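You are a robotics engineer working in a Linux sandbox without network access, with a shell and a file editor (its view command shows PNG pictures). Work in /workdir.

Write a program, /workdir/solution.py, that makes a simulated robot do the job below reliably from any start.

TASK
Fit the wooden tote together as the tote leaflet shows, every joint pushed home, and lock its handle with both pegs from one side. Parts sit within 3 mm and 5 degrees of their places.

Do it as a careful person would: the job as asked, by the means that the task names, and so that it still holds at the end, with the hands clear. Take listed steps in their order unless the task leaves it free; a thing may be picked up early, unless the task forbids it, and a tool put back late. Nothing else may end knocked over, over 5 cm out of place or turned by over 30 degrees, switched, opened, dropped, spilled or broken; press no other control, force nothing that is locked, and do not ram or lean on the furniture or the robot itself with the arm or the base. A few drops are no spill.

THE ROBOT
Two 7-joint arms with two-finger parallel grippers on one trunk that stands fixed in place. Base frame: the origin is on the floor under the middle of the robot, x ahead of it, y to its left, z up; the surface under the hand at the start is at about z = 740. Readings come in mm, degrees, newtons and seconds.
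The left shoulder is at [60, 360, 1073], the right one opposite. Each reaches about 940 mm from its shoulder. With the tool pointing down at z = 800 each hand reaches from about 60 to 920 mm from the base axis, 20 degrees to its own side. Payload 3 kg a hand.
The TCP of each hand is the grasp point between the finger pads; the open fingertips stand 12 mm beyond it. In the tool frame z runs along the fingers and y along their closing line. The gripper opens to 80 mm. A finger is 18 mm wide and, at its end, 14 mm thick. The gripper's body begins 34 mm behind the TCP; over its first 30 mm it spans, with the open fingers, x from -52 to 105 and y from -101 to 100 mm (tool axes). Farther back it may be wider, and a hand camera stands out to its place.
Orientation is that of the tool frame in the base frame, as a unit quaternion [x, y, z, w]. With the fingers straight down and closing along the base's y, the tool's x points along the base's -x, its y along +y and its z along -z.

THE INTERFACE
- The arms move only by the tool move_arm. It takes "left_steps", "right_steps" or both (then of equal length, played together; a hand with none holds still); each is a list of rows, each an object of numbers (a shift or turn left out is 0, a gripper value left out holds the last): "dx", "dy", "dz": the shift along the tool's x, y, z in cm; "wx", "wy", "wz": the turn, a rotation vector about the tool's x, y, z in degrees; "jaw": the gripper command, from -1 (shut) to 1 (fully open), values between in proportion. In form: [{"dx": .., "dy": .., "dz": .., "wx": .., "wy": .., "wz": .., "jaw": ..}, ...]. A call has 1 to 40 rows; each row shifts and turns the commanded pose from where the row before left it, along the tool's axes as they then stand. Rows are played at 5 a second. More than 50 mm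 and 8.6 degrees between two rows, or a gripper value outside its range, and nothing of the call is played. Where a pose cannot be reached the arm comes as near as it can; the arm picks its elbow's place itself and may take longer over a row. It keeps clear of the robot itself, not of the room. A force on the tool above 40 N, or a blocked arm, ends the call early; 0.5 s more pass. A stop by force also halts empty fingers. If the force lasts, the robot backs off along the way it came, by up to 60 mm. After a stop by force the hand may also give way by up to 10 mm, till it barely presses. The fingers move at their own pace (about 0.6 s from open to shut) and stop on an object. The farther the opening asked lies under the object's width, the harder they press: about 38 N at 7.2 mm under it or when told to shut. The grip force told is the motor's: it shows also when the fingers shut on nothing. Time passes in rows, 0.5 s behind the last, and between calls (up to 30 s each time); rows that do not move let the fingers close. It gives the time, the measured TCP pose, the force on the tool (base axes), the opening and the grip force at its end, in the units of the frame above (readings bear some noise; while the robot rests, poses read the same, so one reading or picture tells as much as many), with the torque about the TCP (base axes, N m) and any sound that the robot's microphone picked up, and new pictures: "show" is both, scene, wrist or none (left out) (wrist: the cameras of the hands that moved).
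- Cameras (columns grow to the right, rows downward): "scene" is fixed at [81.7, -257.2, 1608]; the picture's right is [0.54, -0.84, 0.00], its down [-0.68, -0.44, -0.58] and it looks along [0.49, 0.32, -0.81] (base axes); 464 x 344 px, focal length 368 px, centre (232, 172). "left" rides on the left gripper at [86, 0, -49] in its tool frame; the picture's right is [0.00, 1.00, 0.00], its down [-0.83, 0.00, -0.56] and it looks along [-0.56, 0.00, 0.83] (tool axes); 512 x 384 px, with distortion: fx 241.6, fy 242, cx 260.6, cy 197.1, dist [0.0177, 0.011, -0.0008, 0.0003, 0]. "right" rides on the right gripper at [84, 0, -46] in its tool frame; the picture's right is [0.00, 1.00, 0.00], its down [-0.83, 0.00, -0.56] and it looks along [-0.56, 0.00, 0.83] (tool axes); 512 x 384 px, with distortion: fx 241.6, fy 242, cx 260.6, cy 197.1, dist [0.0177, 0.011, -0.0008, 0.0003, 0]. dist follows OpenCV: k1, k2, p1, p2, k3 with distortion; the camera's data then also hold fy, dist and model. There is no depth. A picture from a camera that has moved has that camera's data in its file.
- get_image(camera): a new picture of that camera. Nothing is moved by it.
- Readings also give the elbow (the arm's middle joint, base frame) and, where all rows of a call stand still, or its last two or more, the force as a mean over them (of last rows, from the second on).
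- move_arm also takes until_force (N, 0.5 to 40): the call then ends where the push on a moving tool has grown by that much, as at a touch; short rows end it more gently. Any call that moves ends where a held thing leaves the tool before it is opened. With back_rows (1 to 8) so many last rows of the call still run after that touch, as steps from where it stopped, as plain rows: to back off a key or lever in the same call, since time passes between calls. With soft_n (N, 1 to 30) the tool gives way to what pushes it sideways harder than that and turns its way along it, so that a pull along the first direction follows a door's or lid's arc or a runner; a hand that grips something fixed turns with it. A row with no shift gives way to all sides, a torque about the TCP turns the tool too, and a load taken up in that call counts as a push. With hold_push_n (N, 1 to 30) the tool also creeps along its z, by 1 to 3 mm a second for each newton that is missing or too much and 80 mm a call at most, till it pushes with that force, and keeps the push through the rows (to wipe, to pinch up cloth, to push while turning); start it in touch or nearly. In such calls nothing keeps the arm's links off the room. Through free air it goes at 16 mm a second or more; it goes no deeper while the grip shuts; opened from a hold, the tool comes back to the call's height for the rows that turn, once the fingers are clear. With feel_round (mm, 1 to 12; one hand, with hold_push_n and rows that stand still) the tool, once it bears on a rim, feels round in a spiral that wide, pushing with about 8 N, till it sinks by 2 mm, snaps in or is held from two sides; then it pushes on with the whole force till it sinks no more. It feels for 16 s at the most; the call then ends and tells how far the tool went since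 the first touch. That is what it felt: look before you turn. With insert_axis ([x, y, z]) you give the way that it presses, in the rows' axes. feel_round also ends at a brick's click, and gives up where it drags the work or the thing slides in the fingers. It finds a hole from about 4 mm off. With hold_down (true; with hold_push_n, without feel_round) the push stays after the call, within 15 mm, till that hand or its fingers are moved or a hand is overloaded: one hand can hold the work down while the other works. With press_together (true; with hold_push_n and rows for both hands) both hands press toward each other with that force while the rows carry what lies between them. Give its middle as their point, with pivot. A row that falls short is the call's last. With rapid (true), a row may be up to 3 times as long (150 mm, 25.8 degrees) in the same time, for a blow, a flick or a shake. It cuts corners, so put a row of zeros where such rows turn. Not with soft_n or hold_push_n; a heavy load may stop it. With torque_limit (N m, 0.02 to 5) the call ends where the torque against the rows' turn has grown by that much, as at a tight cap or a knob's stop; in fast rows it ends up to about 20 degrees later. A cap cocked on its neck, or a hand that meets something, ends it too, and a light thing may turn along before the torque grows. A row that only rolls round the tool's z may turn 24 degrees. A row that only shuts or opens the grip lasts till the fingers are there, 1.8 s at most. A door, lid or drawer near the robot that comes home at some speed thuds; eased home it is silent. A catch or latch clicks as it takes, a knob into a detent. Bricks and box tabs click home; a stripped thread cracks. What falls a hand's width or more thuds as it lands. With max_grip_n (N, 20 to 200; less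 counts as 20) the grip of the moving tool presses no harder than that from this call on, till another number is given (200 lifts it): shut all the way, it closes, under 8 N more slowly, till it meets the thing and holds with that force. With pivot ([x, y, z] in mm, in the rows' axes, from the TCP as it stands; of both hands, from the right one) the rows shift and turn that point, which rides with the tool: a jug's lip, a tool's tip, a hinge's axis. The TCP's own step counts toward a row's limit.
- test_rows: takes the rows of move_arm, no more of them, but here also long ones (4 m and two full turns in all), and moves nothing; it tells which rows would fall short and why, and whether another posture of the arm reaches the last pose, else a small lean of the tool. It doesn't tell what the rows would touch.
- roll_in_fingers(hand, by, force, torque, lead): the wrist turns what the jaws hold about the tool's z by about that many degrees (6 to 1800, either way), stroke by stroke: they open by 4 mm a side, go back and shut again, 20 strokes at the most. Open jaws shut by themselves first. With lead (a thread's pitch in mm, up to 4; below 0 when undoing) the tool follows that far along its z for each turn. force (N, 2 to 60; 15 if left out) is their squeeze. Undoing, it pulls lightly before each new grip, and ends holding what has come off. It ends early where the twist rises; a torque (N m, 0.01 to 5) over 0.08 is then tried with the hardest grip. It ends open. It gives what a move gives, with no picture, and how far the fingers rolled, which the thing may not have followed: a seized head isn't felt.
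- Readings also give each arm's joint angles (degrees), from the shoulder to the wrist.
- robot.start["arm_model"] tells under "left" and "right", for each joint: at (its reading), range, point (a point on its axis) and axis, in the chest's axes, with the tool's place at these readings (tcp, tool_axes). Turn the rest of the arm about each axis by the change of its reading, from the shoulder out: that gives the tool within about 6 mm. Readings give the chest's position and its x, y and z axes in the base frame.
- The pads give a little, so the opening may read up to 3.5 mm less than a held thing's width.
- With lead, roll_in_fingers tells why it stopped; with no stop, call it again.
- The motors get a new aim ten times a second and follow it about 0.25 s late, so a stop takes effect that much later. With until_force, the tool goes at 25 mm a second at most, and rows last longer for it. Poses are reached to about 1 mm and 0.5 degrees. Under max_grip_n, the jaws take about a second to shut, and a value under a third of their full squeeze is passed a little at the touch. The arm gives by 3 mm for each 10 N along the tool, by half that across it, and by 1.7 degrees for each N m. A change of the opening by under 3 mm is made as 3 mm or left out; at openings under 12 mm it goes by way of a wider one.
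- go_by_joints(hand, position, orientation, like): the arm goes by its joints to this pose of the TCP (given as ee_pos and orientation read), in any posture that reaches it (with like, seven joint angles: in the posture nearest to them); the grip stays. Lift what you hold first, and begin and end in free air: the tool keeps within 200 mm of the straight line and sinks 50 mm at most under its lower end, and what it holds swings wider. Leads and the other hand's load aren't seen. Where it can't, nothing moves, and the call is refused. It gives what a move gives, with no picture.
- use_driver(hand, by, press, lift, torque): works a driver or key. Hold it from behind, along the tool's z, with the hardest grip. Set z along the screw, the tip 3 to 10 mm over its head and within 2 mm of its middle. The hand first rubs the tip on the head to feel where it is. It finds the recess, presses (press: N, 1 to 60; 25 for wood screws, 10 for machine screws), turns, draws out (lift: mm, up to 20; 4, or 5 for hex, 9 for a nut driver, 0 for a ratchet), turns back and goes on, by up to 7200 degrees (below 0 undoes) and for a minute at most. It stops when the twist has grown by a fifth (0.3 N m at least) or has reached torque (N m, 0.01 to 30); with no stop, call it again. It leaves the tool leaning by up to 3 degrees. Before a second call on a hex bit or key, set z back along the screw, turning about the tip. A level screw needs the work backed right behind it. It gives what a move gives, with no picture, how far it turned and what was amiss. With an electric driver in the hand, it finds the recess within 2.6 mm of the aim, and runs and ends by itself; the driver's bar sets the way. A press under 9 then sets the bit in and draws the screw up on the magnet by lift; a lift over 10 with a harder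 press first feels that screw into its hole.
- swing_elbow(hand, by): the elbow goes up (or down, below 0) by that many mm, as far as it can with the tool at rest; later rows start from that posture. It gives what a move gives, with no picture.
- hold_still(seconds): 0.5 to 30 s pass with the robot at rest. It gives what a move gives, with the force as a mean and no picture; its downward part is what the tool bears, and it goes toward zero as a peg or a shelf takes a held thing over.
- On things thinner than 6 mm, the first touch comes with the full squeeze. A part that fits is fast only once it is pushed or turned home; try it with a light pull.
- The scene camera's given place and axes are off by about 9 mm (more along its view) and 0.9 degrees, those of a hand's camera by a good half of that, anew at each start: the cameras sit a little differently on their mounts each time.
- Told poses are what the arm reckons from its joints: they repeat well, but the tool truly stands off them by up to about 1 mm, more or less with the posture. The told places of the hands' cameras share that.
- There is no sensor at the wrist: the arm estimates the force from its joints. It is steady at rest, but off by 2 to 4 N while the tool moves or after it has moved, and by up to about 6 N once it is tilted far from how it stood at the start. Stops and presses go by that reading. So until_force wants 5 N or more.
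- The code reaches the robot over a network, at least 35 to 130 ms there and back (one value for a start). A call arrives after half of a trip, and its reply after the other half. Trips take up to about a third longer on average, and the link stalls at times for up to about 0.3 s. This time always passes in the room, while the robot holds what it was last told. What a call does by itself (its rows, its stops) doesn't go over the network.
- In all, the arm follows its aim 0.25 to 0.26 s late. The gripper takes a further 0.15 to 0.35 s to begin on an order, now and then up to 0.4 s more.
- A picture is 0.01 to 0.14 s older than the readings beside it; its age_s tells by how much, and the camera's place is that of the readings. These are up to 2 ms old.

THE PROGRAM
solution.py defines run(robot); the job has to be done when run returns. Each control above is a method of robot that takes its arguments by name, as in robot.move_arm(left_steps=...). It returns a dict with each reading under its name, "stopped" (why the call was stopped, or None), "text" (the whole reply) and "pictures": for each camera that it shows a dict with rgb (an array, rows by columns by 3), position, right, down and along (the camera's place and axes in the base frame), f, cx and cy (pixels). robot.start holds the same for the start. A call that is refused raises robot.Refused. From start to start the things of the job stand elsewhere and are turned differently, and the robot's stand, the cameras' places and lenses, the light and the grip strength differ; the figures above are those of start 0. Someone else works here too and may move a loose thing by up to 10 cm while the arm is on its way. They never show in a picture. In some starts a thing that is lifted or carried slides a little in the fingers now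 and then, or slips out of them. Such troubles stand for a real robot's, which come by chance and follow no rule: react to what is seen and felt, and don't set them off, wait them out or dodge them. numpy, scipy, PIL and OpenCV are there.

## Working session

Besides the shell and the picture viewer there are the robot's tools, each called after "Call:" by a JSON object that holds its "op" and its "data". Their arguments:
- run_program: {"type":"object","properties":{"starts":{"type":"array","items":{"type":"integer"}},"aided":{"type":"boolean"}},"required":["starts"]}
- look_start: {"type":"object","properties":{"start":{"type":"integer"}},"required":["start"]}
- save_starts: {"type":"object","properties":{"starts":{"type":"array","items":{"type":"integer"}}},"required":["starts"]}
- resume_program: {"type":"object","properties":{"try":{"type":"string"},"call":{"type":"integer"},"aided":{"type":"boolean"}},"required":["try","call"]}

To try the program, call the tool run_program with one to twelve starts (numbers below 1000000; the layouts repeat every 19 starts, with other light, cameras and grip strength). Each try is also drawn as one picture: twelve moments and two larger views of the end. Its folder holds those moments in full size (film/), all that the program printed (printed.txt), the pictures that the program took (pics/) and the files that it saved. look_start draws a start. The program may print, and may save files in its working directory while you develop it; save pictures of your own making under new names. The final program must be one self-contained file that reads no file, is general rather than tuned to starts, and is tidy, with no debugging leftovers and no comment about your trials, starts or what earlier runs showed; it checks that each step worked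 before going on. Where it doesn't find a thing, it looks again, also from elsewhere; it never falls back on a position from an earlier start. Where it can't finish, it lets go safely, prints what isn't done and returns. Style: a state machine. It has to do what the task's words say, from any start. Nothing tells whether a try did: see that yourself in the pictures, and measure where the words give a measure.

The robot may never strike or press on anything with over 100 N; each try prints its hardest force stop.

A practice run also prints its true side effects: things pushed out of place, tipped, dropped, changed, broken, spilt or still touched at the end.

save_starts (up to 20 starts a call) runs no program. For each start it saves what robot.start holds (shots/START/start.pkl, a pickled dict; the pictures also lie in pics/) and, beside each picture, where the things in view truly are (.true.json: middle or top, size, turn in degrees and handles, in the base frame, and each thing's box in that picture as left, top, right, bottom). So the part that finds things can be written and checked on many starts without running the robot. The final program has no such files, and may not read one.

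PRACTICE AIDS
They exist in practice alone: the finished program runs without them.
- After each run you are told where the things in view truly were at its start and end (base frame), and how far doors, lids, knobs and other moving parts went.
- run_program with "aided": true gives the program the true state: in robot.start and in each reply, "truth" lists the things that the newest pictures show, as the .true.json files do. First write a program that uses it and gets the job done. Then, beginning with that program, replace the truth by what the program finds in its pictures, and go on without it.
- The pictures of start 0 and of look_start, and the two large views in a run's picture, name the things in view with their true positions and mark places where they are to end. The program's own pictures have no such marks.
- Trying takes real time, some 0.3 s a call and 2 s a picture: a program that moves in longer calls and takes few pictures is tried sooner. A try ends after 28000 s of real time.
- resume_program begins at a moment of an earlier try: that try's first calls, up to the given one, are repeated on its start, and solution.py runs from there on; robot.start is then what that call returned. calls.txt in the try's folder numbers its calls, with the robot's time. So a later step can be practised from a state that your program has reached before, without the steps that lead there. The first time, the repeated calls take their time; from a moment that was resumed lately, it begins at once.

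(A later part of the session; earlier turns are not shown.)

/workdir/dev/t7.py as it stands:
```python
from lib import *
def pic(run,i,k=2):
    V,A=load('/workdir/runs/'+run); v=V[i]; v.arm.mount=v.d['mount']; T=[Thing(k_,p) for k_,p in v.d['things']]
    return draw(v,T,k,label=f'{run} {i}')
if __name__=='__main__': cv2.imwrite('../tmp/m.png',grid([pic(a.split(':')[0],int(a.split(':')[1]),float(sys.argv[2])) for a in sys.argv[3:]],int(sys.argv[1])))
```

```bash
cd /workdir; cut -c1-170 runs/047*/log.txt | grep -v "^     \[\|find \|see peg" | head -70
```

```text
== search t=540.2 real=413
  see handle 13 m 0.33/1071 [-0.1  9.1  0.1 -0.   0.   1.8] true-est [-44.3  41.9  -2.6]
  hunt handle 24 8 m 0.57/1062 [ -6.1 -28.3  -1.6 -44.9   4.1   4. ] [ 761.45 -111.98  753.99] yaw -79.45 tilt [ -5.19 -40.37] true-est [-15.4  40.   -1. ]
  lump [735.  -5. 765.]
  hunt handle 24 14 m 0.89/754 [ -41.    -2.1   -9.5   -9.  -165.1   68.4] [745.85 -72.91 752.52] yaw 98.21 tilt [ -0.06 -57.3 ] true-est [0.1 0.9 0.5]
== choose t=611.1 real=478
choose relay handle left 2.9 (array([70.  , -4.22,  0.  ]), 0, -20, 0, 0) ((0, 0, 7), 180, 20, 0, 0) [ 583.27  -21.64 1034.77] yaw 137.42 tilt [ 18.61 -25.76]
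== fetch t=611.1 real=479
  see handle 17 m 0.93/240 [-0.2  1.1  0.1 -0.2 -0.   0.2] true-est [0.3 1.1 1.6]
  see handle 18 m 0.90/442 [ 0.3 -0.7  0.1  0.1 -0.  -0.1] true-est [0.4 0.9 1. ]
  gap 29.8 [ 1.7 -1.1  1.4]
  in hand 19 m 0.73/50 [ 0.3 -0.2 -0.  -0.   0.8 -0. ] 29.8
== choose t=637.0 real=498
choose relay handle left 1.3 (array([70.  , -4.22,  0.  ]), 0, -20, 0, 0) ((0, 0, 7), 180, 20, 0, 0) [ 582.86  -21.76 1034.63] yaw 136.93 tilt [ 19.02 -25.44]
== pass_on t=637.0 real=499
  see handle 20 m 0.91/299 [ 0.1  0.4  2.4  2.7 -0.9 -0.1] true-est [ 0.2  2.2 -1.9]
  see handle 21 m 0.91/431 [-0.1 -0.  -1.   0.2  1.   0. ] true-est [ 0.1  1.7 -1. ]
  gap 26.4 [1.1 0.7 0. ]
  in hand 22 m 0.96/92 [ 1.6 -0.   3.  -0.   0.5  0.1] 25.8
== choose t=662.8 real=530
choose handle right 0.0 ((0, 0, 7), 180, 20, 0, 0) 0
== bring t=662.8 real=530
== align t=666.3 real=534
  in hand 23 m 1.00/92 [ 1.7 -0.1  3.1 -0.   0.3  0. ] 25.8
  tote m 0.84/403 [ 0.2  0.3 -0.   0.2 -0.2 -0. ] true-est [-0.3  1.2  0. ]
  in hand 24 m 0.98/92 [ 1.6 -0.1  3.   0.   0.4 -0. ] 25.8
  tote m 0.84/743 [ 0.2  0.6 -0.3  0.2 -0.1 -0. ] true-est [-0.6  1.1  0.3]
  askew [-0.39  0.08  0.06  0.06  0.12  0.03]
    from [-0.2   0.46 33.38]
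== insert t=674.8 real=542
    roll (-3.5, -3.5, -3.5, 4.5, -5, 22) [-3.9   3.14 33.99] [-0.2  0.9 -0. ]
    roll (-3.5, 0, -3.5, 4.5, -5, 22) [-3.66  1.23 34.21] [-0.2  1.6  0.2]
    roll (2.5, 0, -3.5, 4.5, -5, 22) [ 1.56  1.49 34.07] [-1.7  1.2  0.5]
    roll (2.5, 0.3, -3.5, 4.5, 4.5, 22) [ 2.45  1.42 29.38] [-0.8  2.  -0.3]
    roll (2.5, 1, 1, 4.5, 4.5, 22) [ 1.86 -1.11 30.52] [-2.1  3.  -0.6]
    roll (1.5, 4.2, 4.2, 7, 7, 0) [ 0.49 -3.44 23.69] [-0.6  3.4 -0.4]
    roll (0, 0, 0, 7, 7, 0) [-0.46 -0.16 23.19] [-0.5 -0.3 -0.4]
    roll (0, 0, 0, 12, 12, 0) [-0.45 -0.07 18.88] [-0.2 -0.5 -0.8]
  in hand 25 m 0.96/92 [ 1.6 -0.1  3.1 -0.   0.4 -0. ] 25.8
== release t=693.6 real=568
== check t=697.5 real=570
  tote m 0.87/727 [-0.3 -0.6  0.9 -0.1  0.1  0. ] true-est [ 0.1  0.9 -0.9]
  seated 26 m 0.88/184 [-0.6  0.1  0.1 -0.1  0.9 -0. ] true-est [-0.2  1.6 -1.1] short 2.1 
== choose t=698.4 real=571
choose peg right 4.8 ((-13.5, 0, 0), 180, 0, 0, 0) 0
== fetch t=698.4 real=573
  gap 16.8 [-0.1  0.  -0.6]
  in hand 29 m 0.87/103 [-0.1 -0.1 -0.1  0.   0.4 -0.1] 16.8
== bring t=717.4 real=584
== align t=721.0 real=587
  in hand 30 m 0.83/103 [-0.1 -0.1 -0.3 -0.   0.2 -0.1] 16.8
  tote m 0.84/303 [-0.5  0.1  0.  -0.3 -0.3 -0.1] true-est [ 0.   0.4 -0. ]
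  hold 2.6 [523.6  217.33 907.05] yaw 67.54 tilt [-47.14  -0.09]
  bears 10.3 [-3.4 -1.3 30.2] 1.6
  fork 31 m 0.77/50 [-1.1 -4.4  0.   0.  -0.  -0. ]
  in hand 32 m 0.85/103 [-0.1 -0.1 -0.4 -0.   0.1 -0.1] 16.8
  askew [ 0.34 -0.37  0.31  0.49  0.21 -0.14]
  in hand 33 m 0.84/103 [-0.1 -0.1 -0.4 -0.   0.1 -0.1] 16.8
  askew [ 0.18 -0.71  0.04 -0.03  0.24 -0.13]
    from [ 0.32 -0.05 66.63]
== pin t=747.6 real=625
== release t=802.6 real=720
== check t=814.1 real=728
  tote m 0.79/568 [ 0.1 -0.4 -0.2 -2.1 -0.   0.4] true-est [-0.2  0.7 -0.7]
  fork 34 m 0.87/220 [ 0.7 -0.2  0.   0.  -0.   0. ]
  seated 34 m 1.00/40 [-0. -0.  0. -0.  0.  0.] true-est [-0.3  0.2 -0.2] short -0.2 TRUE short 1 end [-0.7 -0.2 -0. ]
== choose t=815.1 real=729
choose peg left 8.7 ((-13.5, 0, 0), 180, 0, 0, 20) 0
== fetch t=815.1 real=730
  gap 16.8 [-1.5  0.5  1.5]
```

```bash
cd /workdir; awk '/== pin/{c++} c==1' runs/047*/log.txt | head -60 | cut -c1-90 | awk 'NR%1==0' | paste - - | column -t | cut -c1-200 | head -32; grep "fork\|TRUE\|bears\|hold" runs/047*/log.txt | tail -5; cd dev; python t7.py 2 1.3 047_start74:30 047_start74:31
```

```text
  hold 2.4 [537.53 122.96 908.62] yaw -51.23 tilt [-36.76   0.21]
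  bears 14.8 [-5.7 -2.3 27.9] 0.6
  fork 39 m 0.97/66 [-0.5  0.6 -0.   0.   0.   0.2]
  fork 41 m 0.91/216 [ 0.6  0.1 -0.   0.   0.   0.1]
  seated 41 m 0.98/42 [-0.  0.  0.  0.  0.  0.] true-est [ 0.3  0.2 -1.2] short -0.6 TRUE short -0 end [-0.7 -0.6  0. ]bash: column: command not found
```

View /workdir/tmp/m.png

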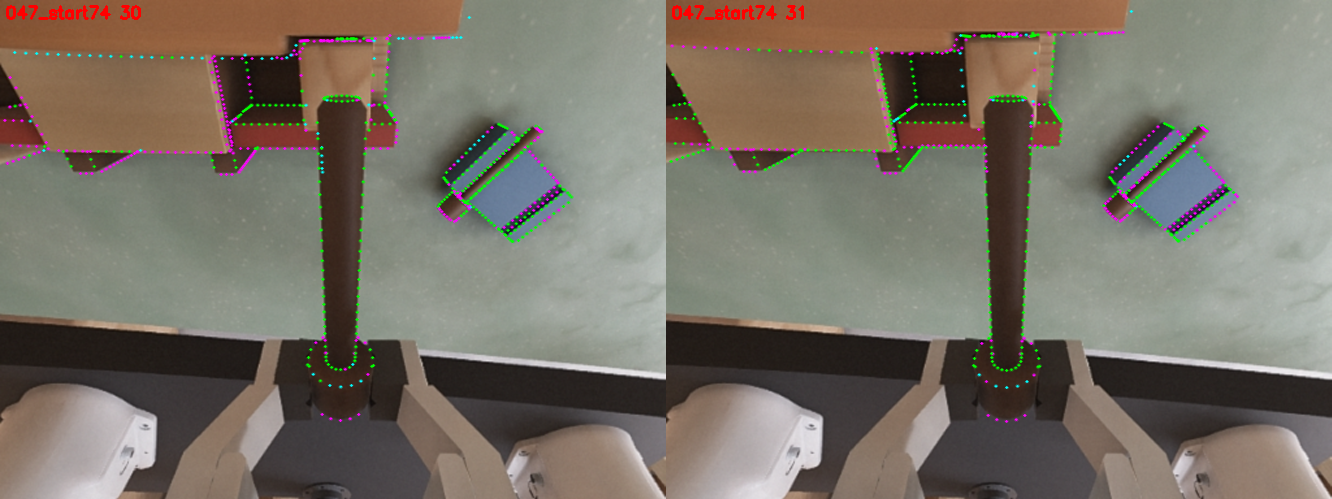

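```bash
cd /workdir; awk '/== pin/{c++} c==1' runs/047*/log.txt | head -48 | cut -c1-90 | tr -s ' ' | paste - - | head -24
```

```text
== pin t=747.6 real=625	 [ 0. 0. 67.] [-0.08 0.1 67.02] [-0.5 0.3 -1.3] -0.6
 [ 0. 0. 65.] [ 0.72 0.22 64.78] [ 0.2 -0.4 -1. ] -0.7	 [ 0. 0. 63.] [ 0.42 -0.23 62.92] [ 0.5 0.9 -1.2] -0.7
 [ 0. 0. 61.] [ 0.15 -0.04 61.67] [ 0. -0.2 1. ] 1.2	 [ 0. 0. 59.] [-0.15 0.38 61.01] [ 0.7 -1. 4.6] 4.2
 [ 0. 0. 57.] [ 0.22 -0.13 59.79] [ 1.3 -0.4 6.1] 5.7	 [ 0. 0. 55.] [ 0.16 0.02 57.85] [ 0.5 -0.5 6.5] 6.0
 [ 0. 0. 53.] [-0.04 0.35 55.69] [ 0.7 -0.6 7.6] 6.3	 [ 0. 0. 60.69] [ 0.68 0.23 59.8 ] [ 0.4 1. -1.1] -1.4
 [-1.6 0. 60.69] [-1.32 0.14 60.62] [ 0.5 1.3 -1.2] -0.6	 [-1.6 0. 58.69] [-0.82 0.3 58.78] [-0.1 1.1 -0.9] -0.4
 [-1.6 0. 56.69] [-1.38 0.82 56.5 ] [-1.2 0.5 0.9] 0.3	 [-1.6 0. 53.19] [-1.02 0.97 55.69] [0.4 0.6 8.2] 6.4
 [-1.6 0. 60.69] [-1.32 0.83 60.53] [-0.8 0.7 -1. ] -0.6	 [ 1.6 0. 60.69] [ 1.68 0.62 60.46] [-0.1 -0.3 -0.6] -0.5
 [ 1.6 0. 58.69] [ 2.18 0.56 58.45] [-0.3 -0.1 -0.1] -0.3	 [ 1.6 0. 56.69] [ 2.38 0.75 56.81] [-0.3 0.5 -0.2] 0.0
 [ 1.6 0. 53.19] [ 2.48 1.34 55.87] [0.5 0. 7.3] 6.1	 [ 1.6 0. 60.87] [ 2.29 0.15 60.72] [ 0.2 -0.1 -0.4] -0.3
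 [ 0. 1.2 60.87] [ 0.29 1.84 60.5 ] [-0. -0.1 -0.4] -0.6	 [ 0. 1.2 58.87] [ 0.49 2.21 58.74] [ 0.7 0.4 -0.3] -0.3
 [ 0. 1.2 56.87] [ 0.99 1.68 56.51] [ 0.7 0.7 -0.9] -0.8	 [ 0. 1.2 53.37] [-0.33 2.72 53.27] [-1.3 1.3 0.6] 0.2
 [ 0. 1.2 49.87] [-0.28 2.44 49.9 ] [-0.9 2.1 0.8] 0.4	 [ 0. 1.2 46.37] [-0.18 2.14 45.68] [-0.7 1.9 -1.1] -1.2
 [ 0. 1.2 42.87] [ 0.12 2.44 42.51] [-0.3 1.4 0.7] -0.0	 [ 0. 1.2 39.37] [ 0.12 2.38 39.32] [0.2 1.9 0.7] 0.3
 [ 0. 1.2 35.87] [ 0.02 2.53 35.39] [1. 2.5 0.3] -0.3	 [ 0. 1.2 32.37] [-0.08 3.19 33.49] [0.6 1.8 3.8] 2.9
 [ 0. 1.2 30.37] [-0.08 3.29 31.15] [0.5 2.4 1.5] 1.5	 [ 0. 1.2 26.87] [-0.48 3.19 28.04] [0.8 2.7 1.6] 1.9
 [ 0. 1.2 23.37] [ 0.02 3.08 23.32] [-0.4 2.4 1.2] 0.5	 [ 0. 1.2 19.87] [ 0.12 3.18 20.18] [-0.9 3.1 1.2] 0.9
 [ 0. 1.2 16.37] [ 0.02 3.25 16.84] [-1.1 3.6 1.5] 1.2	 [ 0. 1.2 12.87] [ 0.12 3.37 13.09] [-1.2 3.6 1.4] 0.9
 [0. 1.2 9.37] [0.02 3.47 9.25] [-1.1 3.1 1.6] 0.6	 [0. 1.2 5.87] [0.42 3.45 5.92] [-0.4 3.5 1.9] 0.9
 [0. 1.2 2.37] [0.42 3.21 2.53] [-0.9 4.2 0.9] 0.6	 [0. 1.2 0.37] [0.52 3.37 0.27] [-0.5 3.4 0.6] 0.2
 [ 0. 1.2 -1.63] [ 0.62 3.16 -1.32] [0.1 3.6 0.5] 0.6	 [ 0. 1.2 -3.63] [ 0.32 3.31 -3.26] [-0.4 3.8 0.9] 0.8
 [ 0. 1.2 -5.63] [ 0.22 3.52 -4.79] [-0.1 2.4 1.1] 1.4	 [ 0. 1.2 -7.63] [ 0.72 3.52 -7.5 ] [0.2 4.1 1.6] 0.9
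 [ 0. 1.2 -9.63] [ 0.57 3.54 -7.72] [1.3 2.2 4.6] 4.1	 [ 0. 1.2 -11.63] [ 0.57 3.82 -8.34] [2.5 2.5 9.3] 7.7
 [ 0. 1.2 -9.34] [ 0.37 3.6 -8.03] [1.5 1.7 5.1] 3.8	== release t=802.6 real=720
```

```bash
cd /workdir && wc -l src/* && ls dev && cat dev/build.py dev/main.py dev/log.py
```

```text
    85 src/00_head.py
   147 src/10_shapes.py
   237 src/20_fit.py
   175 src/25_spot.py
   174 src/30_arm.py
   433 src/40_plan.py
   784 src/50_job.py
  2035 total
base.py
brief.py
build.py
crop.py
e1.py
e10.py
e11.py
e12.py
e13.py
e2.py
e3.py
e4.py
e5.py
e6.py
e7.py
e8.py
e9.py
ed.py
lib.py
log.py
main.py
mont.py
p1.py
p2.py
p3.py
p4.py
p5.py
p6.py
pegs.py
seated.py
t1.py
t10.py
t11.py
t12.py
t13.py
t14.py
t2.py
t20.py
t21.py
t22.py
t23.py
t24.py
t25.py
t26.py
t27.py
t28.py
t29.py
t3.py
t30.py
t31.py
t32.py
t33.py
t34.py
t35.py
t36.py
t37.py
t38.py
t39.py
t4.py
t5.py
t6.py
t7.py
t8.py
t9.py
taps.py
top.py
v0.py
x_choose.py
x_drop.py
x_short.py
"""build.py [extra.py] [run:time ...]"""
import sys,glob,pickle,base64,os
os.chdir('/workdir'); a=sys.argv[1:]
s=''.join(open(f).read() for f in sorted(glob.glob('src/*.py')))+open('dev/log.py').read()
if a and a[0].endswith('.py'): s+=open(a.pop(0)).read()
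blobs={}
for x in a:
    run,t=x.split(':')
    S=pickle.load(open(f'runs/{run}/snap.pkl','rb')); t=min(S,key=lambda u:abs(u-float(t))); S[t]['views']=pickle.load(open(f'runs/{run}/views.pkl','rb'))[:8]; blobs[t]=base64.b64encode(pickle.dumps(S[t])).decode()
    print(run,S[t]['state'],t,'call',min((l.split() for l in open(f'runs/{run}/calls.txt')),key=lambda l:abs(float(l[1])-t))[0])
open('solution.py','w').write(s+f'BLOBS={blobs!r}\n'+open('dev/main.py').read()); compile(open('solution.py').read(),'s','exec')
def run(robot):
    try:
        if robot.start['time_s']>1: J,st=restore(robot,BLOBS[min(BLOBS,key=lambda t:abs(t-robot.start['time_s']))])
        else: J=Job(robot); st=J.survey
        if 'experiment' in globals(): experiment(J,st)
        else: J.run(st)
    except Exception: log(_tb.format_exc())
    log('END',_NOW[0]); dump()
# ---- dev instrumentation
import pickle as _pk, time as _tm, traceback as _tb, base64 as _b64
_LOG=open('log.txt','w'); _VIEWS=[]; _T0=_tm.time(); _N=[0]; _TRUE={}; _SNAP={}; BIAS={}; _NOW=[0]
np.set_printoptions(precision=2,suppress=True,linewidth=220)
def log(*a): print(*a,file=_LOG,flush=True)
def show(T): return f"{T[:3,3].round(2)} yaw {heading(T):.2f} tilt {np.degrees(T[2,:2]).round(2)}"
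def told(b): return f"m {b.match:.2f}/{b.count} {(untwist(inv(b.first)@b.frame)*[1,1,1,57,57,57]).round(1)}"
_NAMES={'peg':'locking peg','long stand':'long board stand','short stand':'short board stand','peg rest':'peg rest'}
def check(t):
    P=t.place()
    c=apply(P,t.shape.bounds.mean(0)); L=[np.array(x['centre']) for x in _TRUE.get('now',[]) if x['name']==_NAMES.get(t.kind,'tote '+t.kind)]
    return 'true-est '+str(min((p-c for p in L),key=np.linalg.norm).round(1)) if L else ''
def true_peg(J):
    if J.part.kind!='peg': return ''
    S=J.home(); g=lambda n:sorted((apply(inv(S),np.array(x['centre'],float)) for x in _TRUE.get('now',[]) if x['name']==n),key=lambda p:abs(p[1]))
    P,E=g('locking peg'),g('tote end')
    return f'TRUE short {E[0][0]-6-P[0][0]:.0f} end {(E[0]-(30,0,-61)).round(1)}' if P and E else ''
_view0=Arm.view
def _view(self,reply):
    v=_view0(self,reply)
    v.id=len(_VIEWS); p=dict(reply['pictures'][self.hand]); p['rgb']=cv2.imencode('.png',p['rgb'])[1]
    tr=reply.get('truth'); _TRUE['now']=tr if isinstance(tr,list) else sum((x if isinstance(x,list) else x.get('things',[]) for x in tr.values()),[]) if tr else []
    _VIEWS.append(dict(hand=self.hand,picture=p,tool=v.tool,gap=self.gap,told=self.told_mount,mount=getattr(self,'mount',self.told_mount).copy(),joints=self.joints,truth=_TRUE['now'],t=reply.get('time_s'),
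        things=[(t.kind,t.place(v)) for t in _JOB[0].room.things] if _JOB else []))
    return v
Arm.view=_view; _JOB=[]
def dump(): _pk.dump(_VIEWS,open('views.pkl','wb')); _pk.dump(_SNAP,open('snap.pkl','wb'))
_read0=Arm.read
def _read(self,reply):
    _read0(self,reply); _NOW[0]=reply['time_s']; self.squeeze=reply[self.hand+'_gripper_force']; self.torque=np.array(reply[self.hand+'_ft_torque'])
    t=reply.get('text','')
    for l in t.split('\n'):
        if 'click' in l or 'thud' in l or 'sound' in l: log('    SOUND',l[:200])
    if reply.get('stopped'): log('    STOP',self.hand,reply['stopped'][:150])
Arm.read=_read
def _enc(x,memo):
    if isinstance(x,(list,tuple,set)): return type(x)(_enc(y,memo) for y in x) if type(x) in (list,tuple) else [_enc(y,memo) for y in x]
    if isinstance(x,collections.Counter): return {}
    if isinstance(x,dict): return {k:_enc(v,memo) for k,v in x.items()}
    if isinstance(x,View): return ('view',x.id)
    if isinstance(x,cKDTree): return ('tree',np.int16(x.data[::5]))
    if type(x).__name__ in globals() and hasattr(x,'__dict__') and type(x).__module__==Job.__module__:
        if id(x) not in memo:
            memo[id(x)]=None; memo[id(x)]=(type(x).__name__,{k:_enc(v,memo) for k,v in vars(x).items() if k not in ('robot','shape','grid')})
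        return f'@{id(x)}'
    return x
def snapshot(J,state):
    _JOB[:]=[J]
    log(f'== {state.__name__} t={_NOW[0]} real={_tm.time()-_T0:.0f}')
    memo={}; root=_enc(J,memo); _SNAP[_NOW[0]]=dict(state=state.__name__,memo=_pk.dumps(memo),root=root)
def _blank(robot): return object.__new__(Job)
def restore(robot,blob):
    S=_pk.loads(_b64.b64decode(blob))
    memo=_pk.loads(S['memo']); O={f'@{i}':_blank(robot) if c=='Job' else object.__new__(globals()[c]) for i,(c,_) in memo.items()}
    _late=[]
    def dec(x):
        if isinstance(x,str): return O.get(x,x)
        if type(x) is tuple and len(x)==2 and isinstance(x[0],str) and x[0]=='tree': return cKDTree(x[1])
        if type(x) is tuple and len(x)==2 and isinstance(x[0],str) and x[0]=='view':
            d=S['views'][x[1]]; v=object.__new__(View); _late.append((v,d)); return v
        if type(x) in (list,tuple): return type(x)(dec(y) for y in x)
        return {k:dec(v) for k,v in x.items()} if isinstance(x,dict) else x
    for i,(c,d) in memo.items():
        o=O[f'@{i}']; vars(o).update(dec(d))
        if c=='Thing': o.shape=SHAPES[o.kind]
        if c=='Arm': o.robot=robot; aim=o.aim; o.read(robot.start); o.aim=aim
    J=O[S['root']]; _JOB[:]=[J]
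    for v,d in _late:
        _VIEWS.append(d); v.id=len(_VIEWS)-1; p=dict(d['picture']); p['rgb']=cv2.imdecode(p['rgb'],1)
        v.__init__(J.arms[HANDS.index(d['hand'])],p,d['tool'],d['gap']); v.load=None
    if not hasattr(J,'drags'):
        J.drags=0; J.way=None
        J.room.bare=cKDTree(np.stack(np.meshgrid(np.arange(340,J.room.leaflet,4),np.arange(-300,J.room.wall,4)),-1).reshape(-1,2))
        for a in J.arms: a.grip=J.grip
    if not hasattr(J,'surveyed'): J.surveyed=([],J.room.copy())
    if not hasattr(J,'troubles'): J.troubles=0; J.meeting=None
    J.room.failed=collections.Counter()
    if 'upgrade' in globals(): upgrade(J)
    return J,getattr(J,S['state'])
```

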